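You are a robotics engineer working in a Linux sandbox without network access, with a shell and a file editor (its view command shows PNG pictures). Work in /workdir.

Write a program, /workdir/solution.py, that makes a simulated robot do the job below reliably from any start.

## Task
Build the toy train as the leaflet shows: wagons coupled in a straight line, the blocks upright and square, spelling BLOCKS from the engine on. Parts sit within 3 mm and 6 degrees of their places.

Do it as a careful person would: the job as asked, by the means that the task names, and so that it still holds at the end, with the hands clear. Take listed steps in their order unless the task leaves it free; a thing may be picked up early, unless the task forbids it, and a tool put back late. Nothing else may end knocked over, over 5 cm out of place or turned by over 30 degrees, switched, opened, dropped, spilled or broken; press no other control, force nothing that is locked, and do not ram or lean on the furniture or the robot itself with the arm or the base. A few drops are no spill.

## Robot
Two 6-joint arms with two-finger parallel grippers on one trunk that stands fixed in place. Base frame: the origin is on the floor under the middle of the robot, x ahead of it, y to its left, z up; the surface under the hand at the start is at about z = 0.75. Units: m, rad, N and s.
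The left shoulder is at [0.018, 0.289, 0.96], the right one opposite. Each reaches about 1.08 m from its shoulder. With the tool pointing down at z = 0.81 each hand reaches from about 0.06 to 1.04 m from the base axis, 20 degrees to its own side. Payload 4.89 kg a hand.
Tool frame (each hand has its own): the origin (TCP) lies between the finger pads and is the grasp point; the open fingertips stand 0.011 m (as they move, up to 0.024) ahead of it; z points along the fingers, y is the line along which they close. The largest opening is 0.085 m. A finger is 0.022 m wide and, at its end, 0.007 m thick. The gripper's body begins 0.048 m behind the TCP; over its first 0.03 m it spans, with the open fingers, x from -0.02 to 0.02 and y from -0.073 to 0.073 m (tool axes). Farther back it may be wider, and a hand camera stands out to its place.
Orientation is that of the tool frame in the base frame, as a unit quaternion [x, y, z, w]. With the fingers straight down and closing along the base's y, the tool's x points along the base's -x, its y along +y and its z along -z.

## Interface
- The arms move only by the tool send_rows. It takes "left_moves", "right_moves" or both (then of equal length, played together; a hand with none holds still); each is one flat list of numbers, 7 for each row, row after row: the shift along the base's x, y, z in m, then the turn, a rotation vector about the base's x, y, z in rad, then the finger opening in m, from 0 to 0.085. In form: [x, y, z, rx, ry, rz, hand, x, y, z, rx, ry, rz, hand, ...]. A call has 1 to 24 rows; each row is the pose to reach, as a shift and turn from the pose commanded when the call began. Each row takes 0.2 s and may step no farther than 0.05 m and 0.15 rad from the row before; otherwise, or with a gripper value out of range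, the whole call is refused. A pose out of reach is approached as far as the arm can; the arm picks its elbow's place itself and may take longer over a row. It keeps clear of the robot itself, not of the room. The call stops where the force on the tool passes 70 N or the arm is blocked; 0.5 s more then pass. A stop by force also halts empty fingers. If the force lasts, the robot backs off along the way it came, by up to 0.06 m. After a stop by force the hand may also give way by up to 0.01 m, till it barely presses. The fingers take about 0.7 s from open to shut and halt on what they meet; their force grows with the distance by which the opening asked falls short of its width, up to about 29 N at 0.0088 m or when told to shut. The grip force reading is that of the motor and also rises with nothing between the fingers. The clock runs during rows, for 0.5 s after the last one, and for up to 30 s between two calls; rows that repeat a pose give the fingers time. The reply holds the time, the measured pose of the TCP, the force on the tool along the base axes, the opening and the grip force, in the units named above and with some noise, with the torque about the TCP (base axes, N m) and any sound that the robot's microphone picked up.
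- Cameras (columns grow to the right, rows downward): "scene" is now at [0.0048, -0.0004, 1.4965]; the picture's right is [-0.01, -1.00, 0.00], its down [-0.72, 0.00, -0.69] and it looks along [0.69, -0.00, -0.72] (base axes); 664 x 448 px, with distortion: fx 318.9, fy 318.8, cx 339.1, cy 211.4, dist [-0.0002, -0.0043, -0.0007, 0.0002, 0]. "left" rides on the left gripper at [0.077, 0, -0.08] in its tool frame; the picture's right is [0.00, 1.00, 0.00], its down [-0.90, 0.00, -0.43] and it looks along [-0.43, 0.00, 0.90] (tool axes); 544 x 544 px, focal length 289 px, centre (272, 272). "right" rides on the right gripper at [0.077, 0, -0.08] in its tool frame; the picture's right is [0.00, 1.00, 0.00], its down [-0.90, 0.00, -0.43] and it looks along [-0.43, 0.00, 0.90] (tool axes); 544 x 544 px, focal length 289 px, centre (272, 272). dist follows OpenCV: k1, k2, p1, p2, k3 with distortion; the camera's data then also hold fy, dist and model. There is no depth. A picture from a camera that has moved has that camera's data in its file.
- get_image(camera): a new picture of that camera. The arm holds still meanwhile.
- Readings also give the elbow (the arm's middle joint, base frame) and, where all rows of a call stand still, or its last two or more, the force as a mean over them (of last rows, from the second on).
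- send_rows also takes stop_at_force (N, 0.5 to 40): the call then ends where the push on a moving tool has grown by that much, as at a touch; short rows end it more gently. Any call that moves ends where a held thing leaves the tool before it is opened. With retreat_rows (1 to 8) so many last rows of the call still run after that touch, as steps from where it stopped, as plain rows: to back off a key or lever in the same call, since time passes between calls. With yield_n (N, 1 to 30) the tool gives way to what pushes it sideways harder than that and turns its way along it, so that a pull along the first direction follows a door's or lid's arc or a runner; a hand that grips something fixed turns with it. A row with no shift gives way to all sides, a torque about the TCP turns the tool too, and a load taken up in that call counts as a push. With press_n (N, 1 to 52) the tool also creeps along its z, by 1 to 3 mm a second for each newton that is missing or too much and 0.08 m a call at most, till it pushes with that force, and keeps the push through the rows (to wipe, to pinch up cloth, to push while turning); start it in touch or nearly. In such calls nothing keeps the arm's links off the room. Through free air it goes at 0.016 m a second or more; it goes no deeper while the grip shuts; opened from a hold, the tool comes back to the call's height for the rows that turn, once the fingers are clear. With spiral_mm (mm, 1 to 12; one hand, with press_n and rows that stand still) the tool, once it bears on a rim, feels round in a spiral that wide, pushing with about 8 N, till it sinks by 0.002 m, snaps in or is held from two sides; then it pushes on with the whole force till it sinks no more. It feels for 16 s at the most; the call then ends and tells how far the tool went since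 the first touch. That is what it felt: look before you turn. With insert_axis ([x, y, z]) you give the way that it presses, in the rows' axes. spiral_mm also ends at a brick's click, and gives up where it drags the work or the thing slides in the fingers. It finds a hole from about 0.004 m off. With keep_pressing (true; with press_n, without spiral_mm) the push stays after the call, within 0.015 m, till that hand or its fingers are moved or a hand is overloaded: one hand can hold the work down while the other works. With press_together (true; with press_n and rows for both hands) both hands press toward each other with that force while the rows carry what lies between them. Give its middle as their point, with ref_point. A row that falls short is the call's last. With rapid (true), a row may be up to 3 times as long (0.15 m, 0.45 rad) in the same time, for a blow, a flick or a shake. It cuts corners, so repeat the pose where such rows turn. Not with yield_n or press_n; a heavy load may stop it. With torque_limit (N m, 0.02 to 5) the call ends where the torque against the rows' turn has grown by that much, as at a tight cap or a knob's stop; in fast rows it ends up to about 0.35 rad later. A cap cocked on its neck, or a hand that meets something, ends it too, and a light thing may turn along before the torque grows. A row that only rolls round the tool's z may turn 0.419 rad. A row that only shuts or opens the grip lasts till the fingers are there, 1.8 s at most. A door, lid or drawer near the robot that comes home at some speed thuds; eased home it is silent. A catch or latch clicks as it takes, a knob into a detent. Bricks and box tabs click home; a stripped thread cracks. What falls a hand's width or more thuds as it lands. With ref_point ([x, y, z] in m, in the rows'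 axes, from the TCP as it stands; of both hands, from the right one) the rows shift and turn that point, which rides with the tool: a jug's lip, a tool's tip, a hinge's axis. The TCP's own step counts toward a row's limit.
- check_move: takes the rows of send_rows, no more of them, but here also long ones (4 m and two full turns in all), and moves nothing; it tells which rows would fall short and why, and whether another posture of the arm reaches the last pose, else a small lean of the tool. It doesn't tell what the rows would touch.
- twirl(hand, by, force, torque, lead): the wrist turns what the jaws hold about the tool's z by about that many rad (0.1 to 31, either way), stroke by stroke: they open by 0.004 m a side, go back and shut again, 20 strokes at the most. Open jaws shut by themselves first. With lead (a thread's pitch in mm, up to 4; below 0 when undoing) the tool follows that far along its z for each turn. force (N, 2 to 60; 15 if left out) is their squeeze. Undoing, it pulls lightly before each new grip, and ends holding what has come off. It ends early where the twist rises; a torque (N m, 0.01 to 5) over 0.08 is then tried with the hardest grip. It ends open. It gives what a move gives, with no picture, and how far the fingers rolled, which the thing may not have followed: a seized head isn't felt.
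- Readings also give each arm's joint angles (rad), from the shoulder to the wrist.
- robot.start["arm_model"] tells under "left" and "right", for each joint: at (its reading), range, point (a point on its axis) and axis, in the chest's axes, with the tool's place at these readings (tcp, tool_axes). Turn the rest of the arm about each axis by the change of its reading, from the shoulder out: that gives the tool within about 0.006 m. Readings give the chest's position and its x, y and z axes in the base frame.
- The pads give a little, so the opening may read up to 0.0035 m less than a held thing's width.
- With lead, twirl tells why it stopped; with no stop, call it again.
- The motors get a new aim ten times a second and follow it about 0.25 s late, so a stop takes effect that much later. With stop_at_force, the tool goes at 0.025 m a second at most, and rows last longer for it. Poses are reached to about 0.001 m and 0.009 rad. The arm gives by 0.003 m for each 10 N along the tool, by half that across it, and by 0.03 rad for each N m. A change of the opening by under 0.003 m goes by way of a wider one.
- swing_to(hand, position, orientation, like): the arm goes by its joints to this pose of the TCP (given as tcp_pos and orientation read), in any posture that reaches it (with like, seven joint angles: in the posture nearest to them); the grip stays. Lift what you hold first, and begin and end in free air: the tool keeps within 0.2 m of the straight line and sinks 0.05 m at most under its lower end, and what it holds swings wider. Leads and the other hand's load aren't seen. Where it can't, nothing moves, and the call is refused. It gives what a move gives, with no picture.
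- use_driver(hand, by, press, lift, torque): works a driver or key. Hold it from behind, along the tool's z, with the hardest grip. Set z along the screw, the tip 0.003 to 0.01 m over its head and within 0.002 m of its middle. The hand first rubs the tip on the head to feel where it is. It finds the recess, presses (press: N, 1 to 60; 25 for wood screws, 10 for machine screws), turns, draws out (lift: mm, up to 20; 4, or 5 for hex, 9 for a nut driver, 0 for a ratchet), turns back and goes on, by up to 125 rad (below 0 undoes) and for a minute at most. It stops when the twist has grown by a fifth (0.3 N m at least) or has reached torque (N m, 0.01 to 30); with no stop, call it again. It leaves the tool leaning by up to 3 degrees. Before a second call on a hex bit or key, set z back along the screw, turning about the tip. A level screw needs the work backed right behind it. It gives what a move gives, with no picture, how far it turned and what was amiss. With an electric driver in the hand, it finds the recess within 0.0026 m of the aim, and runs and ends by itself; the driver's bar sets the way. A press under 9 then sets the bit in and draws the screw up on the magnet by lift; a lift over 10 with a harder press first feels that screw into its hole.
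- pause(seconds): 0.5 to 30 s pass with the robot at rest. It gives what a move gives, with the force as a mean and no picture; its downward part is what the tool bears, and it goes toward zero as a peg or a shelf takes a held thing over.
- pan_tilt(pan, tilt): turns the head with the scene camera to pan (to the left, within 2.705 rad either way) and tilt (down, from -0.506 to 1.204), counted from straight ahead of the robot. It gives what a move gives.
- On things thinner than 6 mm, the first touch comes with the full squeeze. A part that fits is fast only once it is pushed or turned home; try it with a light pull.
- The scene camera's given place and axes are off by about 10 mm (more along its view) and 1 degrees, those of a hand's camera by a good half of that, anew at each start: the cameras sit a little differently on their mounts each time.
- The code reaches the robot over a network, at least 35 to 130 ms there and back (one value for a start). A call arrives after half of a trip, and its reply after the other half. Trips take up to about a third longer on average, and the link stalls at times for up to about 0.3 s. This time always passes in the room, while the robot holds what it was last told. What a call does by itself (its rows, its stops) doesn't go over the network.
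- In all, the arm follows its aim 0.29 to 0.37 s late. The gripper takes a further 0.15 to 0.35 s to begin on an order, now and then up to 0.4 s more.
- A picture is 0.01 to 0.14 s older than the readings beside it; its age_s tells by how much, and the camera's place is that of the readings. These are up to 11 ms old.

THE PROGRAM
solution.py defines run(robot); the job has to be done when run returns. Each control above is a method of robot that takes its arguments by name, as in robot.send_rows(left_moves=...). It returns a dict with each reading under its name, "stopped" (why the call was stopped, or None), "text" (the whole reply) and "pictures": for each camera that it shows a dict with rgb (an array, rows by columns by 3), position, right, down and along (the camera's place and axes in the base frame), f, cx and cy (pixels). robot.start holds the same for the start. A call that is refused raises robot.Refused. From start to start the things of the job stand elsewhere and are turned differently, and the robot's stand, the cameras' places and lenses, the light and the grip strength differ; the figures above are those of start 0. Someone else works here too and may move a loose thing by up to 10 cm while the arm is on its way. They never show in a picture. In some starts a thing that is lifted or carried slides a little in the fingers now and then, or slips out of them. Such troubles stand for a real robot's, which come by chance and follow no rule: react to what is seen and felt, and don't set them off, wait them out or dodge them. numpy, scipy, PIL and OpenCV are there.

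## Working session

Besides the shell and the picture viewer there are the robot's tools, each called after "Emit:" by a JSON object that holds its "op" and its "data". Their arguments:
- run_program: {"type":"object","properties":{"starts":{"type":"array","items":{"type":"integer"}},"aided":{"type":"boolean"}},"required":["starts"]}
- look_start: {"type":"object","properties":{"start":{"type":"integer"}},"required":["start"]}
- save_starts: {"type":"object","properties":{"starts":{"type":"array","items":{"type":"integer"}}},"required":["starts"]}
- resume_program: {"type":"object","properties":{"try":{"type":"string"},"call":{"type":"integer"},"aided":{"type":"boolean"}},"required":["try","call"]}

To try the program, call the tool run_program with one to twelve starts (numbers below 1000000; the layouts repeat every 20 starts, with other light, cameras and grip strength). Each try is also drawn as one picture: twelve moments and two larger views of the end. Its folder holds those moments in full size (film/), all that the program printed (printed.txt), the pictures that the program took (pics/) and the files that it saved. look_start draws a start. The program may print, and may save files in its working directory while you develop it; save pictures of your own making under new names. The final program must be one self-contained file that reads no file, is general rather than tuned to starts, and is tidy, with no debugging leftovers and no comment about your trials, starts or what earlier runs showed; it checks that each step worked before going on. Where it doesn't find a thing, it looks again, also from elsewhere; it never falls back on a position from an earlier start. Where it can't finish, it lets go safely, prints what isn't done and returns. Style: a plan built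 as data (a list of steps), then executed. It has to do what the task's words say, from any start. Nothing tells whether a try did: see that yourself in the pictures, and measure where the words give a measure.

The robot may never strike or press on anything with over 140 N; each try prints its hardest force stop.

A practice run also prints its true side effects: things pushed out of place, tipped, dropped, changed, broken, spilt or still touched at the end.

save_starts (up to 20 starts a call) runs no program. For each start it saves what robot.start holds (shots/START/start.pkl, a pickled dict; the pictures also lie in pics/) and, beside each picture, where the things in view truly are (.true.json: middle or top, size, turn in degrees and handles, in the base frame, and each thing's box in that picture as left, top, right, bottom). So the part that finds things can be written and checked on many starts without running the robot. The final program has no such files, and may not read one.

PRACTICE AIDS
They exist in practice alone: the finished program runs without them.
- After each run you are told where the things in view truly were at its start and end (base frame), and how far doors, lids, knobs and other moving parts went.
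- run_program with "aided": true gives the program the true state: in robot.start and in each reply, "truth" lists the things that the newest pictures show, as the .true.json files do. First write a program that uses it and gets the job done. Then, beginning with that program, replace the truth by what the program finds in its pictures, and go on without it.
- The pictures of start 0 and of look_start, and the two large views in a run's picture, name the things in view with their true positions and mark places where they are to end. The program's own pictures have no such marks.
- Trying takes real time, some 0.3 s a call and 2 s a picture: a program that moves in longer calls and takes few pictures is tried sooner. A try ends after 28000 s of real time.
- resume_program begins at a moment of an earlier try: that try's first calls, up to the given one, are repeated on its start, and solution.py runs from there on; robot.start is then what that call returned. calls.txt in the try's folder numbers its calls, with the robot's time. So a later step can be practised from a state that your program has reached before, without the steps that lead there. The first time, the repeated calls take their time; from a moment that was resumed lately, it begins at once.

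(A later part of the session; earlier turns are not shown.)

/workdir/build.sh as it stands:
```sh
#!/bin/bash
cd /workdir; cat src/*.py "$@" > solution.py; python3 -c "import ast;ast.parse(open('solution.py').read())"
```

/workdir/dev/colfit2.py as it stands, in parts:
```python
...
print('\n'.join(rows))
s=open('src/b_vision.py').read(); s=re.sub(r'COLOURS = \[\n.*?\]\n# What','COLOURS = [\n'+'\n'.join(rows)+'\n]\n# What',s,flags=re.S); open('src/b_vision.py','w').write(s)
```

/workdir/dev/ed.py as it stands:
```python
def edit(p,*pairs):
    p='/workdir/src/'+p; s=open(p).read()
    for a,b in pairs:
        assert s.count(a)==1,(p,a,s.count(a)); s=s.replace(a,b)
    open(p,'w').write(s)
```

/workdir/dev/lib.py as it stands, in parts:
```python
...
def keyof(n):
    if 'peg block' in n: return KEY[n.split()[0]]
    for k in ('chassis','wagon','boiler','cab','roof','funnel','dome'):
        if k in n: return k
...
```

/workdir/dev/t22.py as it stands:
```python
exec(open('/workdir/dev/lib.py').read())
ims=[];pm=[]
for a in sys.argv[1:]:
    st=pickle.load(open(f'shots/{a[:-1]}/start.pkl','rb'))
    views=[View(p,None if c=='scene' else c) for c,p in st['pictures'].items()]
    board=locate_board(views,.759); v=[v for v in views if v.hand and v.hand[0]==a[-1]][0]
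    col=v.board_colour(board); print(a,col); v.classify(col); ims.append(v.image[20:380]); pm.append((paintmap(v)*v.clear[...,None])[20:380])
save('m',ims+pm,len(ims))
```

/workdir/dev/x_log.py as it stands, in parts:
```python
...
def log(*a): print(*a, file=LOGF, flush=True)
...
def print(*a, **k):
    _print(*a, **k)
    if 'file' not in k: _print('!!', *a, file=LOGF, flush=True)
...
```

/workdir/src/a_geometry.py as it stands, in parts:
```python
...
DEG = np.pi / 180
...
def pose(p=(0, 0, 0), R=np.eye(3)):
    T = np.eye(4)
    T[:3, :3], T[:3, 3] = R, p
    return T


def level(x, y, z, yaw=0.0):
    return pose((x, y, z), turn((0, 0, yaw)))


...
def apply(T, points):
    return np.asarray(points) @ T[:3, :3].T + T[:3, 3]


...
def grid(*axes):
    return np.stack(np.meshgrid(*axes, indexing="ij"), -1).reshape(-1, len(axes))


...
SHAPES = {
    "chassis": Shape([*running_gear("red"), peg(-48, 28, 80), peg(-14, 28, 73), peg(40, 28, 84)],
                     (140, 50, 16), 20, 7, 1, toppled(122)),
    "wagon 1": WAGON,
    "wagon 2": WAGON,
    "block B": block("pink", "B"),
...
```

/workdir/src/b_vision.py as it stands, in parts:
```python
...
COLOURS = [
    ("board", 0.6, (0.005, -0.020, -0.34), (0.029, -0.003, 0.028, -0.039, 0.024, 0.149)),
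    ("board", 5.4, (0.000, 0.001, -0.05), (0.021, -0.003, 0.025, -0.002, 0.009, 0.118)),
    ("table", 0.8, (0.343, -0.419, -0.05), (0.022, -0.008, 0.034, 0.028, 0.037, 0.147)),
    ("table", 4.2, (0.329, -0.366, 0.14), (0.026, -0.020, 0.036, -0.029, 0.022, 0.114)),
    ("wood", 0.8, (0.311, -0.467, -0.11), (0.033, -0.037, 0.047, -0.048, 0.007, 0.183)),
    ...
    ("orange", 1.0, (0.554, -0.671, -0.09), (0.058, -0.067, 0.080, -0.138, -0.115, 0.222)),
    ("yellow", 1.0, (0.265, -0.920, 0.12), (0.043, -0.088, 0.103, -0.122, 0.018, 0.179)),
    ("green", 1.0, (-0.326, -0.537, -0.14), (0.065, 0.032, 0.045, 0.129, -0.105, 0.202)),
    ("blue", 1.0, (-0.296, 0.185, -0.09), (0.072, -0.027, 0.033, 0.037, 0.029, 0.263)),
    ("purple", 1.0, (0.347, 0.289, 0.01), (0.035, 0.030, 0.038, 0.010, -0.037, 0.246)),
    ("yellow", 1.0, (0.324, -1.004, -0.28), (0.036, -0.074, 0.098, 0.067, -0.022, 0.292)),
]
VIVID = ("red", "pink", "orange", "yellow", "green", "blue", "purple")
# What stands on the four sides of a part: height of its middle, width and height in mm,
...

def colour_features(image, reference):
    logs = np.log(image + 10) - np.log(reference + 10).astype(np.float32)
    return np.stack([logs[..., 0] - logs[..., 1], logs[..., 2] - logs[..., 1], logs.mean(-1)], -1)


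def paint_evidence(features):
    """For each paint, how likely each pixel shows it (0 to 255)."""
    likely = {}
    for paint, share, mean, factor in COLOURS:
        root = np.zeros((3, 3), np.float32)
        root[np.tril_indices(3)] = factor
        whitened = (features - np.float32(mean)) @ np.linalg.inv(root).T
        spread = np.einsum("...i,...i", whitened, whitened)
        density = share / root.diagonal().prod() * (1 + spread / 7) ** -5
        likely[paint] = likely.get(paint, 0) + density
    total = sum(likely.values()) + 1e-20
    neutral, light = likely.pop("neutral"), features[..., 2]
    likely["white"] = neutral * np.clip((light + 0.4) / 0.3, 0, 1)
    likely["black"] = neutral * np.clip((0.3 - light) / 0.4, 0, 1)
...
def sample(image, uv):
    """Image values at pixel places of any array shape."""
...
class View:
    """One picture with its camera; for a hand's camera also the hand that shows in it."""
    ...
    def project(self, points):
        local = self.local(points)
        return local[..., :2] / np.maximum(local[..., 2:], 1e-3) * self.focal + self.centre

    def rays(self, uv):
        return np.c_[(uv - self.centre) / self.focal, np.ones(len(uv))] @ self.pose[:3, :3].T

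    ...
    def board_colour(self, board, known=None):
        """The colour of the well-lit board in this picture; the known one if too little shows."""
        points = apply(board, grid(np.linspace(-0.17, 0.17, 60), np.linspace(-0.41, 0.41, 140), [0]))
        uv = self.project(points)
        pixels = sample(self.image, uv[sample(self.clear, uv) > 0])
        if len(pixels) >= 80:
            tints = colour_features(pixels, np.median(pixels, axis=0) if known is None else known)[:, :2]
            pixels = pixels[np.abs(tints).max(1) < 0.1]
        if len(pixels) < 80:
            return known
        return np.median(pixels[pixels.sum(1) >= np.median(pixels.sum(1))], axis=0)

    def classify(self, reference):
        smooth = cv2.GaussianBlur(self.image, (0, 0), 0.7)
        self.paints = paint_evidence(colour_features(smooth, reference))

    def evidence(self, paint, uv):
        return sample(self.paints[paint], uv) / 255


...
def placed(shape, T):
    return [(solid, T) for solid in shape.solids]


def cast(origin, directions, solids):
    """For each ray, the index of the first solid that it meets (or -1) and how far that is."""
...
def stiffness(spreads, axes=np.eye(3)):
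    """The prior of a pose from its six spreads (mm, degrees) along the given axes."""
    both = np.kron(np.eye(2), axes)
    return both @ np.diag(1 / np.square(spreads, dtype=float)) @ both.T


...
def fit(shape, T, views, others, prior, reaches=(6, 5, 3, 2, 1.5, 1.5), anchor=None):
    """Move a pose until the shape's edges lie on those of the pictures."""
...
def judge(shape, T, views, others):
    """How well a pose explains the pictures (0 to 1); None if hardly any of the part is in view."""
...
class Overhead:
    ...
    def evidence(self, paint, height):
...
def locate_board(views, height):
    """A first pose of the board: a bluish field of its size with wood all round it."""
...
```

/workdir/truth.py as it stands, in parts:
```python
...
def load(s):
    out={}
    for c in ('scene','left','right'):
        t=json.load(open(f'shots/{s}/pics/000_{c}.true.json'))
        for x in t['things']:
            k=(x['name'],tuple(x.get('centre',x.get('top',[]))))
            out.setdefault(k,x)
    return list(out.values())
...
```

View /workdir/pics/m.png

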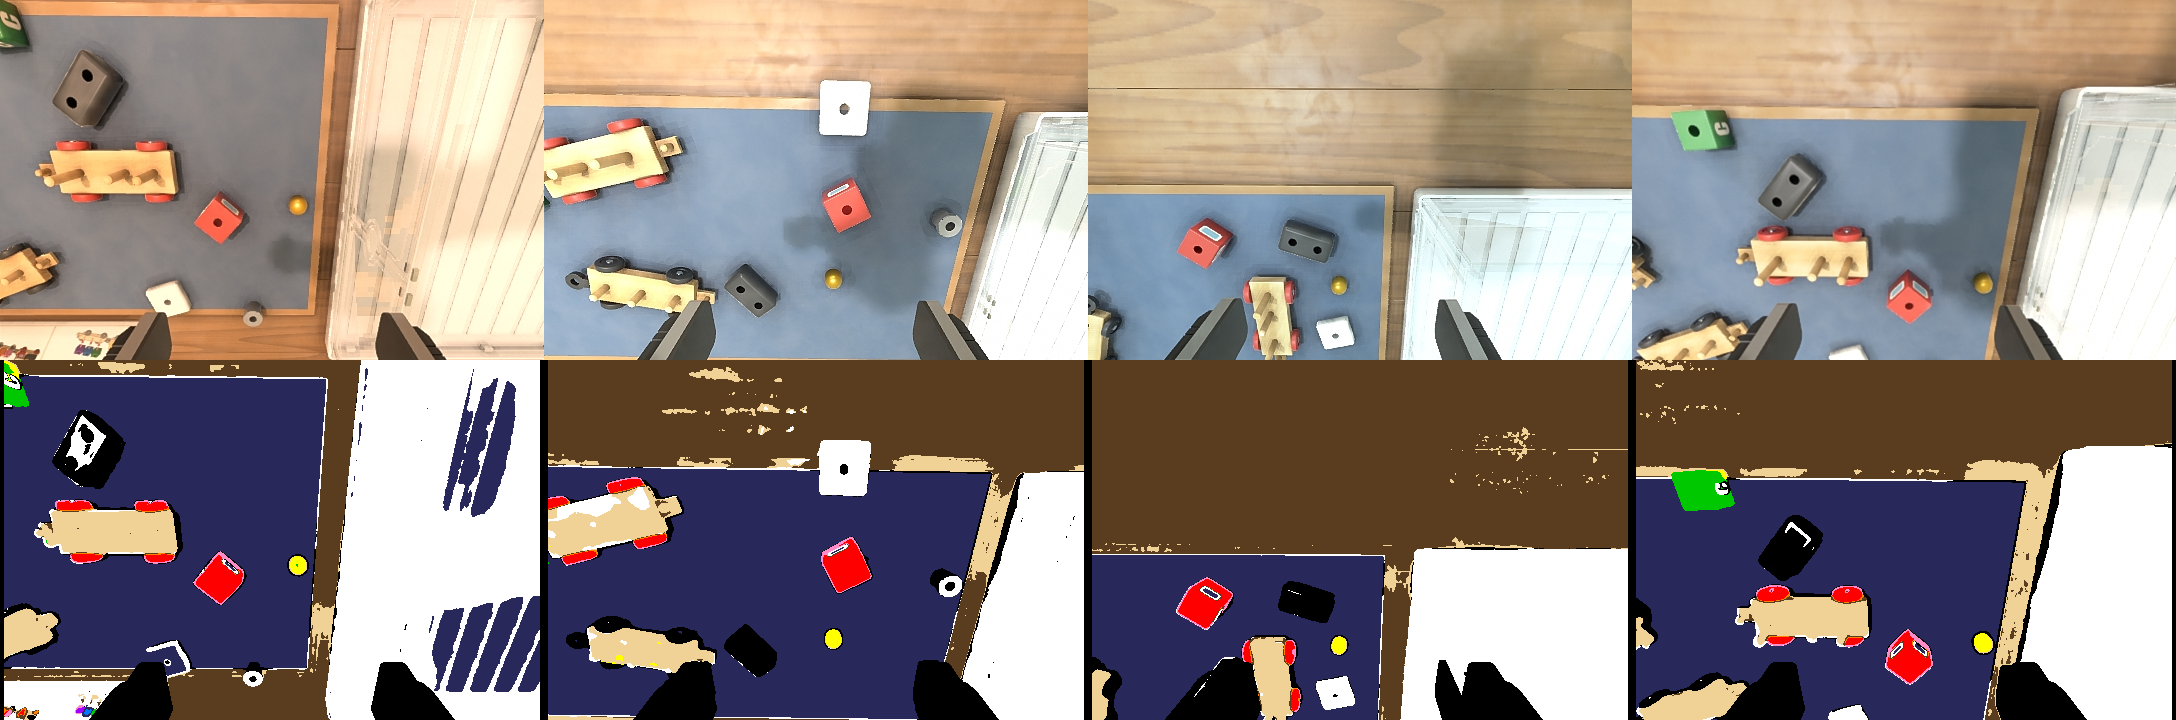

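```bash
cd /workdir && export OMP_NUM_THREADS=1 OPENBLAS_NUM_THREADS=1; python3 - <<'EOF'
exec(open('/workdir/dev/ed.py').read())
edit('b_vision.py',
('''def colour_features(image, reference):
    logs = np.log(image + 10) - np.log(reference + 10).astype(np.float32)
    return np.stack([logs[..., 0] - logs[..., 1], logs[..., 2] - logs[..., 1], logs.mean(-1)], -1)


def paint_evidence(features):
    """For each paint, how likely each pixel shows it (0 to 255)."""
    likely = {}
    for paint, share, mean, factor in COLOURS:
        root = np.zeros((3, 3), np.float32)
        root[np.tril_indices(3)] = factor
        whitened = (features - np.float32(mean)) @ np.linalg.inv(root).T
        spread = np.einsum("...i,...i", whitened, whitened)
        density = share / root.diagonal().prod() * (1 + spread / 7) ** -5
        likely[paint] = likely.get(paint, 0) + density
    total = sum(likely.values()) + 1e-20
    neutral, light = likely.pop("neutral"), features[..., 2]
''','''def log_ratios(image, reference):
    return np.float32(np.log(image + 10) - np.log(reference + 10))


def paint_evidence(image, reference):
    """For each paint, how likely each pixel shows it (0 to 255)."""
    logs, likely = log_ratios(image, reference), {}
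    light, glaring = logs.mean(-1), np.nonzero(image.max(-1) > CLIPPED)
    seen, clipped = logs[glaring], image[glaring] > CLIPPED
    for paint, share, mean, factor in COLOURS:
        # A clipped channel may be as bright as this paint would have it.
        tint = np.array([mean[0], 0, mean[1]])
        logs[glaring] = np.where(clipped, (seen - tint).max(1, keepdims=True) + tint, seen)
        root = np.zeros((3, 3), np.float32)
        root[np.tril_indices(3)] = factor
        whitened = (logs @ FEATURES - np.float32(mean)) @ np.linalg.inv(root).T
        spread = np.einsum("...i,...i", whitened, whitened)
        density = share / root.diagonal().prod() * (1 + spread / 7) ** -5
        likely[paint] = likely.get(paint, 0) + density
    total = sum(likely.values()) + 1e-20
    neutral = likely.pop("neutral")
'''),
('''VIVID = (''','''FEATURES = np.float32([(1, -1, 0), (0, -1, 1), (1 / 3, 1 / 3, 1 / 3)]).T
CLIPPED = 246
VIVID = ('''),
('''            tints = colour_features(pixels, np.median(pixels, axis=0) if known is None else known)[:, :2]
            pixels = pixels[np.abs(tints).max(1) < 0.1]
''','''            logs = log_ratios(pixels, np.median(pixels, axis=0) if known is None else known)
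            pixels = pixels[np.ptp(logs, axis=1) < 0.12]
'''),
('''        smooth = cv2.GaussianBlur(self.image, (0, 0), 0.7)
        self.paints = paint_evidence(colour_features(smooth, reference))
''','''        self.paints = paint_evidence(cv2.GaussianBlur(self.image, (0, 0), 0.7), reference)
'''))
EOF
cat >> dev/lib.py <<'EOF'
def colour_features(image,ref): return log_ratios(image,ref)@FEATURES
EOF
time python3 dev/t22.py 264l 237l 269r 246r; ./build.sh dev/x_log.py
```

```text
264l [141.05664 134.8125  132.52588]
237l [150.84766 170.63672 192.14062]
269r [144.00293 157.28125 178.67871]
246r [128.01172 143.15039 160.76562]
real	0m6.538s
user	0m5.906s
sys	0m0.469s
```

View /workdir/pics/m.png

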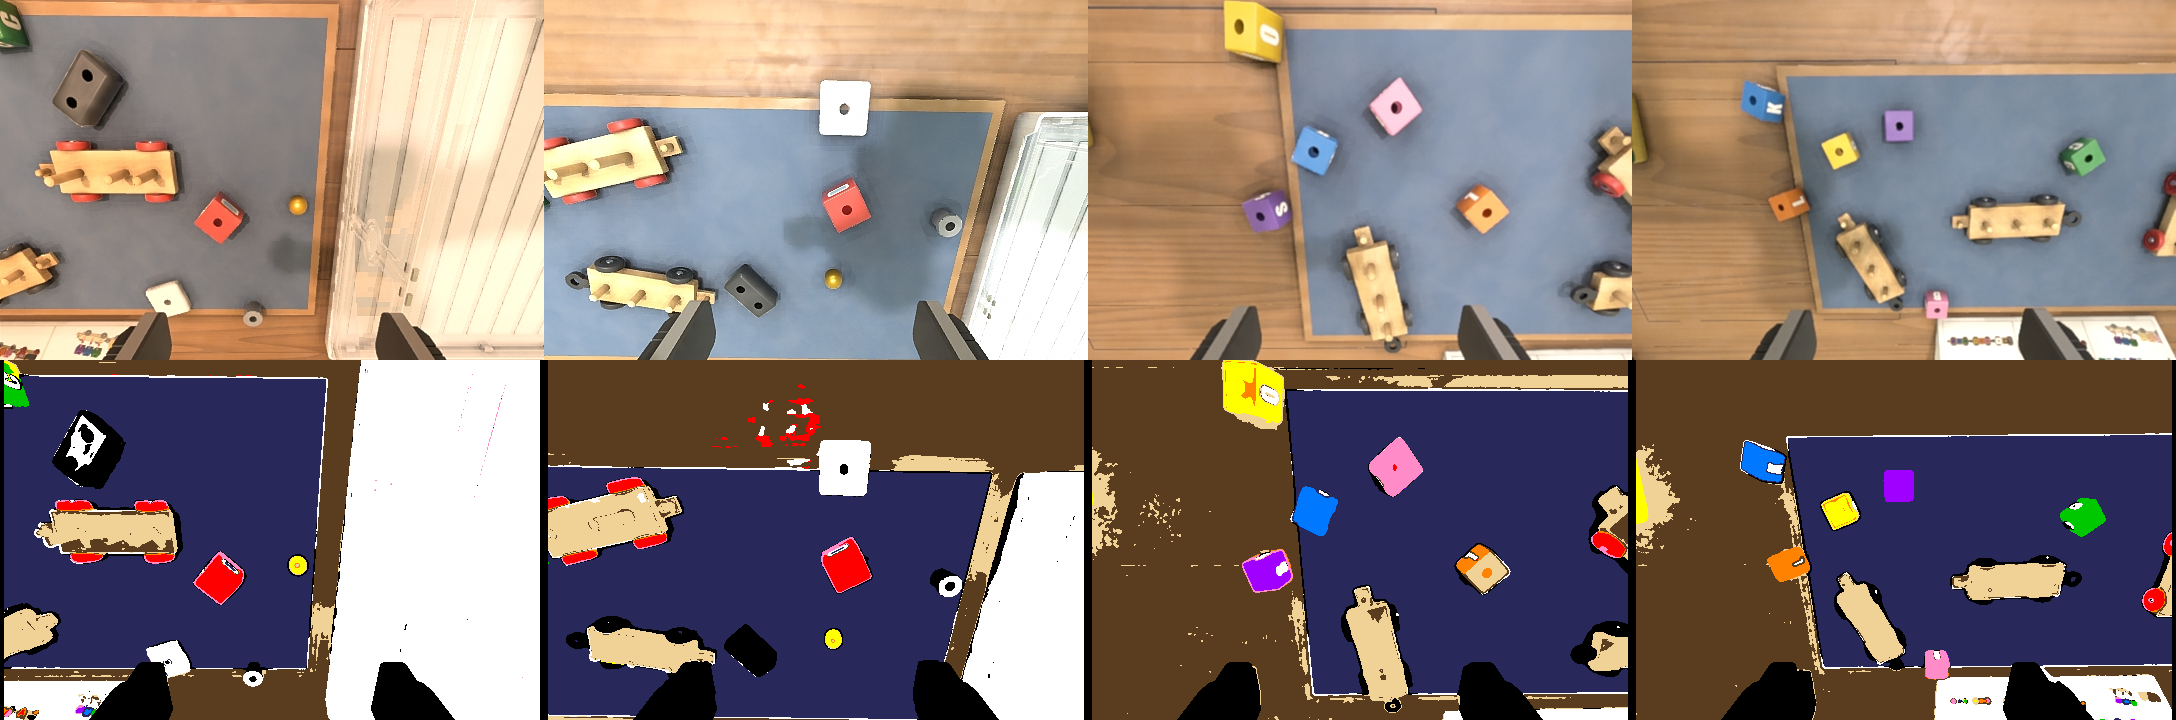

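```bash
cd /workdir && export OMP_NUM_THREADS=1 OPENBLAS_NUM_THREADS=1; cat truth.py | head -40; cat > dev/t23.py <<'EOF'
exec(open('/workdir/dev/lib.py').read())
import json
rows=[]
for s in map(int,sys.argv[1:]):
    st=pickle.load(open(f'shots/{s}/start.pkl','rb'))
    views=[View(p,None if c=='scene' else c) for c,p in st['pictures'].items()]
    board=locate_board(views,.759)
    for v in views:
        if not v.hand: continue
        col=v.board_colour(board); v.classify(col); sm=cv2.GaussianBlur(v.image,(0,0),.7)
        J=json.load(open(f'shots/{s}/pics/000_{v.hand}.true.json'))
        if s==int(sys.argv[1]) and v.hand=='left' and s==200: print(str(J)[:600])
        break
    break
EOF
python3 dev/t23.py 200
```

```text
import json
def load(s):
    out={}
    for c in ('scene','left','right'):
        t=json.load(open(f'shots/{s}/pics/000_{c}.true.json'))
        for x in t['things']:
            k=(x['name'],tuple(x.get('centre',x.get('top',[]))))
            out.setdefault(k,x)
    return list(out.values())
if __name__=='__main__':
  for s in range(20):
    print('--- start',s)
    for x in load(s):
        if 'size' in x: print('  %-16s'%x['name'][:16],*x['centre'],x['yaw'],x['tilt'] or '', x['size'] if ('board' in x['name'] or not any(w in x['name'] for w in 'block wagon chassis boiler cab roof funnel dome'.split())) else '',{k:v for k,v in x.items() if k not in ('name','centre','size','yaw','tilt','box','foot_top_z')} or '')
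        else: print('  ',x)
```

```bash
cd /workdir && export OMP_NUM_THREADS=1 OPENBLAS_NUM_THREADS=1; cat > dev/t23.py <<'EOF'
exec(open('/workdir/dev/lib.py').read())
import json
rows=[]
for s in map(int,sys.argv[1:]):
    st=pickle.load(open(f'shots/{s}/start.pkl','rb'))
    views=[View(p,None if c=='scene' else c) for c,p in st['pictures'].items()]
    board=locate_board(views,.759); items=[]
    for x in truth.load(s):
        k=keyof(x['name']) if 'size' in x else None
        if not k or x['tilt']>3: continue
        sh=SHAPES['wagon 1' if k=='wagon' else k]; V=sh.vertices
        items.append((k,sh,level(*x['centre'],x['yaw']*DEG)@pose(-(V.min(0)+V.max(0))/2)))
    for v in views:
        if not v.hand: continue
        col=v.board_colour(board); v.classify(col); sm=cv2.GaussianBlur(v.image,(0,0),.7)
        for k,sh,T in items:
            if sample(v.clear,v.project(apply(T,sh.skin))).mean()<.85: continue
            oth=[q for k2,s2,T2 in items if T2 is not T for q in placed(s2,T2)]
            T=fit(sh,T,[v],oth,stiffness((8,8,.1,.1,.1,1)),(8,6,5,4,3,2,1.5)); sc=judge(sh,T,[v],oth) or 0
            uv=v.project(apply(T,sh.skin)); uv=uv[sample(v.clear,uv)>0]; first,_=cast(v.eye,v.rays(uv),placed(sh,T)+oth)
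            rows.append((s,v.hand,k,sh.solids[0].paint,sc,col,sample(sm,uv[first==0])))
pickle.dump(rows,open(f'/tmp/px_{sys.argv[1]}.pkl','wb'))
EOF
(timeout 550 python3 dev/t23.py $(seq 200 249) & timeout 550 python3 dev/t23.py $(seq 250 279) $(seq 0 19); wait); cat > dev/t24.py <<'EOF'
exec(open('/workdir/dev/lib.py').read())
np.set_printoptions(suppress=True,linewidth=200,precision=2)
R=[r for f in glob.glob('/tmp/px_*.pkl') for r in pickle.load(open(f,'rb')) if len(r[6])>10]
def report(fn):
    for k in sorted({r[2] for r in R}):
        A=[r for r in R if r[2]==k]; e=np.array([fn(r[6][None],r[5])[r[3]].mean()/255 for r in A]); o=np.argsort(e)[:4]
        print('%-8s'%k,len(A),np.percentile(e,(5,50)),['%d%s %.2f c%d s%.2f'%(A[i][0],A[i][1][0],e[i],100*(A[i][6].max(1)>246).mean(),A[i][4]) for i in o],'score',np.percentile([r[4] for r in A],(0,2,50)))
if __name__=='__main__':
    report(paint_evidence); CLIPPED=999; print(); report(paint_evidence)
EOF
python3 dev/t24.py
```

```text
block B  96 [0.64 0.9 ] ['262r 0.37 c0 s0.10', '16l 0.40 c0 s0.05', '216l 0.48 c0 s0.11', '251l 0.51 c0 s0.11'] score [0.05 0.1  0.88]
block C  114 [0.64 0.86] ['12l 0.37 c0 s0.10', '8l 0.48 c0 s0.44', '16l 0.50 c0 s0.12', '250l 0.54 c0 s0.52'] score [0.1  0.17 0.83]
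block K  74 [0.54 0.8 ] ['14r 0.46 c0 s0.12', '4r 0.47 c0 s0.11', '267r 0.52 c0 s0.16', '236l 0.53 c0 s0.07'] score [0.07 0.09 0.79]
block L  93 [0.49 0.87] ['269r 0.25 c62 s0.24', '238r 0.32 c0 s0.18', '255r 0.42 c0 s0.64', '19r 0.47 c19 s0.53'] score [0.08 0.13 0.84]
block O  90 [0.51 0.85] ['222r 0.20 c38 s0.10', '245r 0.32 c58 s0.43', '254r 0.42 c0 s0.11', '4r 0.50 c0 s0.03'] score [0.03 0.11 0.86]
block S  95 [0.6  0.87] ['255l 0.40 c0 s0.13', '216l 0.42 c0 s0.13', '218r 0.54 c0 s0.17', '217r 0.58 c0 s0.12'] score [0.12 0.13 0.83]
boiler   104 [0.85 0.95] ['7r 0.55 c0 s0.12', '274l 0.56 c0 s0.18', '206l 0.68 c0 s0.22', '226l 0.71 c0 s0.19'] score [0.12 0.2  0.79]
cab      118 [0.7  0.92] ['10r 0.47 c0 s0.16', '257l 0.53 c0 s0.15', '279r 0.61 c0 s0.27', '2l 0.63 c0 s0.18'] score [0.13 0.16 0.87]
chassis  102 [0.74 0.87] ['224l 0.48 c67 s0.50', '264l 0.63 c76 s0.81', '220r 0.68 c0 s0.23', '203r 0.71 c0 s0.36'] score [0.18 0.25 0.81]
dome     118 [0.77 0.88] ['252l 0.28 c0 s0.00', '279r 0.39 c0 s0.00', '206l 0.48 c5 s0.08', '256l 0.73 c2 s0.00'] score [0. 0. 0.]
funnel   103 [0.49 0.96] ['12l 0.05 c0 s0.22', '257l 0.15 c0 s0.24', '19l 0.33 c0 s0.22', '201r 0.37 c0 s0.32'] score [0.   0.18 0.85]
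roof     116 [0.94 0.99] ['19l 0.82 c0 s0.39', '237l 0.86 c78 s0.93', '12l 0.89 c0 s0.78', '212l 0.89 c0 s0.88'] score [0.39 0.62 0.92]
wagon    180 [0.8  0.92] ['274l 0.56 c0 s0.12', '236l 0.63 c0 s0.13', '224l 0.67 c68 s0.66', '222r 0.67 c0 s0.22'] score [0.12 0.16 0.79]

block B  96 [0.64 0.9 ] ['262r 0.37 c0 s0.10', '16l 0.40 c0 s0.05', '216l 0.48 c0 s0.11', '251l 0.51 c0 s0.11'] score [0.05 0.1  0.88]
block C  114 [0.64 0.86] ['12l 0.37 c0 s0.10', '8l 0.48 c0 s0.44', '16l 0.50 c0 s0.12', '250l 0.54 c0 s0.52'] score [0.1  0.17 0.83]
block K  74 [0.54 0.8 ] ['14r 0.46 c0 s0.12', '4r 0.47 c0 s0.11', '267r 0.52 c0 s0.16', '236l 0.53 c0 s0.07'] score [0.07 0.09 0.79]
block L  93 [0.53 0.87] ['269r 0.22 c62 s0.24', '238r 0.32 c0 s0.18', '255r 0.42 c0 s0.64', '2r 0.49 c0 s0.14'] score [0.08 0.13 0.84]
block O  90 [0.55 0.85] ['254r 0.42 c0 s0.11', '4r 0.50 c0 s0.03', '218r 0.50 c0 s0.15', '12l 0.53 c0 s0.23'] score [0.03 0.11 0.86]
block S  95 [0.6  0.87] ['255l 0.40 c0 s0.13', '216l 0.42 c0 s0.13', '218r 0.54 c0 s0.17', '217r 0.58 c0 s0.12'] score [0.12 0.13 0.83]
boiler   104 [0.85 0.95] ['7r 0.55 c0 s0.12', '274l 0.56 c0 s0.18', '206l 0.68 c0 s0.22', '226l 0.71 c0 s0.19'] score [0.12 0.2  0.79]
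cab      118 [0.7  0.92] ['10r 0.47 c0 s0.16', '257l 0.53 c0 s0.15', '279r 0.61 c0 s0.27', '2l 0.63 c0 s0.18'] score [0.13 0.16 0.87]
chassis  102 [0.76 0.87] ['237l 0.64 c76 s0.83', '220r 0.68 c0 s0.23', '203r 0.71 c0 s0.36', '277l 0.73 c0 s0.18'] score [0.18 0.25 0.81]
dome     118 [0.78 0.88] ['252l 0.28 c0 s0.00', '279r 0.39 c0 s0.00', '206l 0.53 c5 s0.08', '268r 0.74 c0 s0.00'] score [0. 0. 0.]
funnel   103 [0.49 0.96] ['12l 0.05 c0 s0.22', '257l 0.15 c0 s0.24', '19l 0.33 c0 s0.22', '201r 0.37 c0 s0.32'] score [0.   0.18 0.85]
roof     116 [0.96 0.99] ['264l 0.51 c77 s0.94', '19l 0.82 c0 s0.39', '12l 0.89 c0 s0.78', '212l 0.89 c0 s0.88'] score [0.39 0.62 0.92]
wagon    180 [0.83 0.92] ['274l 0.56 c0 s0.12', '236l 0.63 c0 s0.13', '222r 0.67 c0 s0.22', '217r 0.73 c0 s0.20'] score [0.12 0.16 0.79]
```

```bash
cd /workdir && export OMP_NUM_THREADS=1 OPENBLAS_NUM_THREADS=1; cat > dev/t25.py <<'EOF'
exec(open('/workdir/dev/t24.py').read().split("if __name__")[0])
for k in ('block L','block O','block B','wagon'):
    A=[r for r in R if r[2]==k]; rows=[]
    for r in A:
        F=colour_features(r[6],r[5]); ev=paint_evidence(r[6][None],r[5]); keep=(ev['board'][0]<60)&(F[:,2]>np.median(F[:,2]))
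        if keep.sum()<8: continue
        top=max(ev,key=lambda p:ev[p][0][keep].mean())
        rows.append((ev[r[3]][0][keep].mean()/255,r[0],r[1][0],np.median(F[keep],0),np.median(r[6][keep],0).round(),top,r[4]))
    rows.sort(key=lambda x:x[0]); print(k)
    for x in rows[:7]: print('   %.2f'%x[0],*x[1:6],'%.2f'%x[6])
EOF
python3 dev/t25.py
```

```text
block L
   0.02 269 r [ 0.31 -0.59  0.14] [255. 201. 122.] wood 0.24
   0.13 238 r [ 0.4  -0.52  0.22] [238. 177. 109.] wood 0.18
   0.34 223 r [ 0.41 -0.61  0.17] [248. 180. 105.] wood 0.66
   0.39 255 r [ 0.42 -0.55  0.17] [242. 177. 117.] orange 0.64
   0.42 12 l [ 0.32 -0.68  0.13] [177. 125.  67.] orange 0.22
   0.43 19 r [ 0.43 -0.53  0.24] [246. 167. 102.] orange 0.53
   0.53 18 r [ 0.42 -0.53  0.26] [219. 167. 110.] orange 0.83
block O
   0.03 245 r [ 0.2  -0.79  0.28] [255. 238. 118.] orange 0.43
   0.23 223 r [ 0.2  -0.8   0.25] [247. 223. 108.] orange 0.55
   0.25 222 r [ 0.22 -0.8   0.31] [255. 231. 112.] orange 0.10
   0.59 225 l [ 0.2  -0.8   0.31] [234. 227. 113.] yellow 0.80
   0.61 211 l [ 0.22 -0.96  0.25] [217. 182.  75.] yellow 0.79
   0.61 12 l [ 0.22 -0.75  0.17] [167. 134.  74.] yellow 0.23
   0.62 254 r [ 0.3  -1.03  0.01] [153. 126.  49.] yellow 0.11
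block B
   0.43 251 l [ 0.3  -0.16  0.41] [170. 132. 144.] pink 0.11
   0.61 16 l [ 0.5  -0.06  0.22] [137. 107. 102.] pink 0.05
   0.70 262 r [ 0.54 -0.05  0.02] [138.  96.  98.] pink 0.10
   0.75 271 l [ 0.5  -0.01  0.43] [212. 149. 171.] pink 0.86
   0.76 11 l [ 0.45 -0.01  0.41] [239. 163. 180.] pink 0.88
   0.76 272 r [ 0.53 -0.02  0.27] [198. 135. 144.] pink 0.77
   0.78 231 r [ 0.49 -0.01  0.37] [218. 153. 177.] pink 0.95
wagon
   0.46 224 l [ 0.19 -0.4   0.32] [255. 235. 175.] table 0.66
   0.65 8 r [ 0.22 -0.41  0.31] [248. 216. 149.] wood 0.72
   0.82 237 l [ 0.12 -0.41  0.28] [255. 254. 186.] wood 0.75
   0.82 269 r [ 0.2  -0.43  0.26] [255. 225. 162.] wood 0.64
   0.92 274 l [ 0.3  -0.46  0.28] [179. 137.  89.] wood 0.12
   0.93 1 r [ 0.24 -0.45  0.33] [254. 228. 165.] wood 0.85
   0.93 205 r [ 0.29 -0.47  0.01] [134. 116.  78.] wood 0.67
```

```bash
cd /workdir && export OMP_NUM_THREADS=1 OPENBLAS_NUM_THREADS=1; python3 - <<'EOF'
exec(open('/workdir/dev/ed.py').read())
edit('b_vision.py',
('''    ("yellow", 1.0, (0.265,''','''    ("orange", 0.4, (0.440, -0.560, 0.19), (0.035, -0.020, 0.040, -0.020, 0.020, 0.080)),
    ("yellow", 0.4, (0.220, -0.810, 0.27), (0.030, -0.020, 0.060, -0.010, 0.030, 0.080)),
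    ("yellow", 1.0, (0.265,'''),
('''    ("yellow", 1.0, (0.324, -1.004, -0.28), (0.036, -0.074, 0.098, 0.067, -0.022, 0.292)),
''',''),
('''    ("green", 1.0,''','''    ("yellow", 1.0, (0.324, -1.004, -0.28), (0.036, -0.074, 0.098, 0.067, -0.022, 0.292)),
    ("green", 1.0,'''))
EOF
python3 dev/t25.py | grep -A4 -E "block L|block O|wagon"; cat > dev/t26.py <<'EOF'
exec(open('/workdir/dev/lib.py').read())
# how much of the bare table reads as a part's paint
np.set_printoptions(suppress=True,linewidth=200,precision=3)
out=[]
for s in list(range(200,280,2))+[237,223,269]:
    st=pickle.load(open(f'shots/{s}/start.pkl','rb'))
    views=[View(p,None if c=='scene' else c) for c,p in st['pictures'].items()]; board=locate_board(views,.759)
    for v in views:
        if not v.hand: continue
        v.classify(v.board_colour(board)); uv=v.project(apply(board,grid(np.linspace(-.45,-.27,30),np.linspace(-.35,.35,90),[-.009]))); uv=uv[sample(v.clear,uv)>0]
        if len(uv)>200: out.append([v.evidence(p,uv).mean() for p in ('table','wood','orange','yellow','red','pink','white')]+[s])
out=np.array(out); print(np.percentile(out,(0,50,95,100),axis=0)[:,:-1]); print(out[out.argmax(0),-1])
EOF
python3 dev/t26.py
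```

```text
block L
   0.42 12 l [ 0.32 -0.68  0.13] [177. 125.  67.] orange 0.22
   0.61 237 r [ 0.57 -0.68 -0.16] [172. 114.  62.] orange 0.08
   0.66 208 r [ 0.52 -0.55 -0.02] [178. 125.  88.] orange 0.37
   0.68 221 l [ 0.57 -0.7   0.01] [135.  86.  49.] orange 0.31
--
block O
   0.59 225 l [ 0.2  -0.8   0.31] [234. 227. 113.] yellow 0.80
   0.61 211 l [ 0.22 -0.96  0.25] [217. 182.  75.] yellow 0.79
   0.61 12 l [ 0.22 -0.75  0.17] [167. 134.  74.] yellow 0.23
   0.62 254 r [ 0.3  -1.03  0.01] [153. 126.  49.] yellow 0.11
--
wagon
   0.46 224 l [ 0.19 -0.4   0.32] [255. 235. 175.] table 0.66
   0.65 8 r [ 0.22 -0.41  0.31] [248. 216. 149.] wood 0.72
   0.82 237 l [ 0.12 -0.41  0.28] [255. 254. 186.] wood 0.75
   0.82 269 r [ 0.2  -0.43  0.26] [255. 225. 162.] wood 0.64
[[0.916 0.002 0.    0.    0.    0.    0.   ]
 [0.983 0.011 0.    0.    0.    0.    0.   ]
 [0.99  0.062 0.001 0.    0.    0.    0.003]
 [0.993 0.07  0.001 0.    0.006 0.    0.04 ]]
[250. 223. 276. 248. 237. 200. 212. 278.]
```

```bash
cd /workdir && ./build.sh dev/x_log.py && python3 -m pyflakes solution.py 2>/dev/null | head
```

```text
(no output)
```

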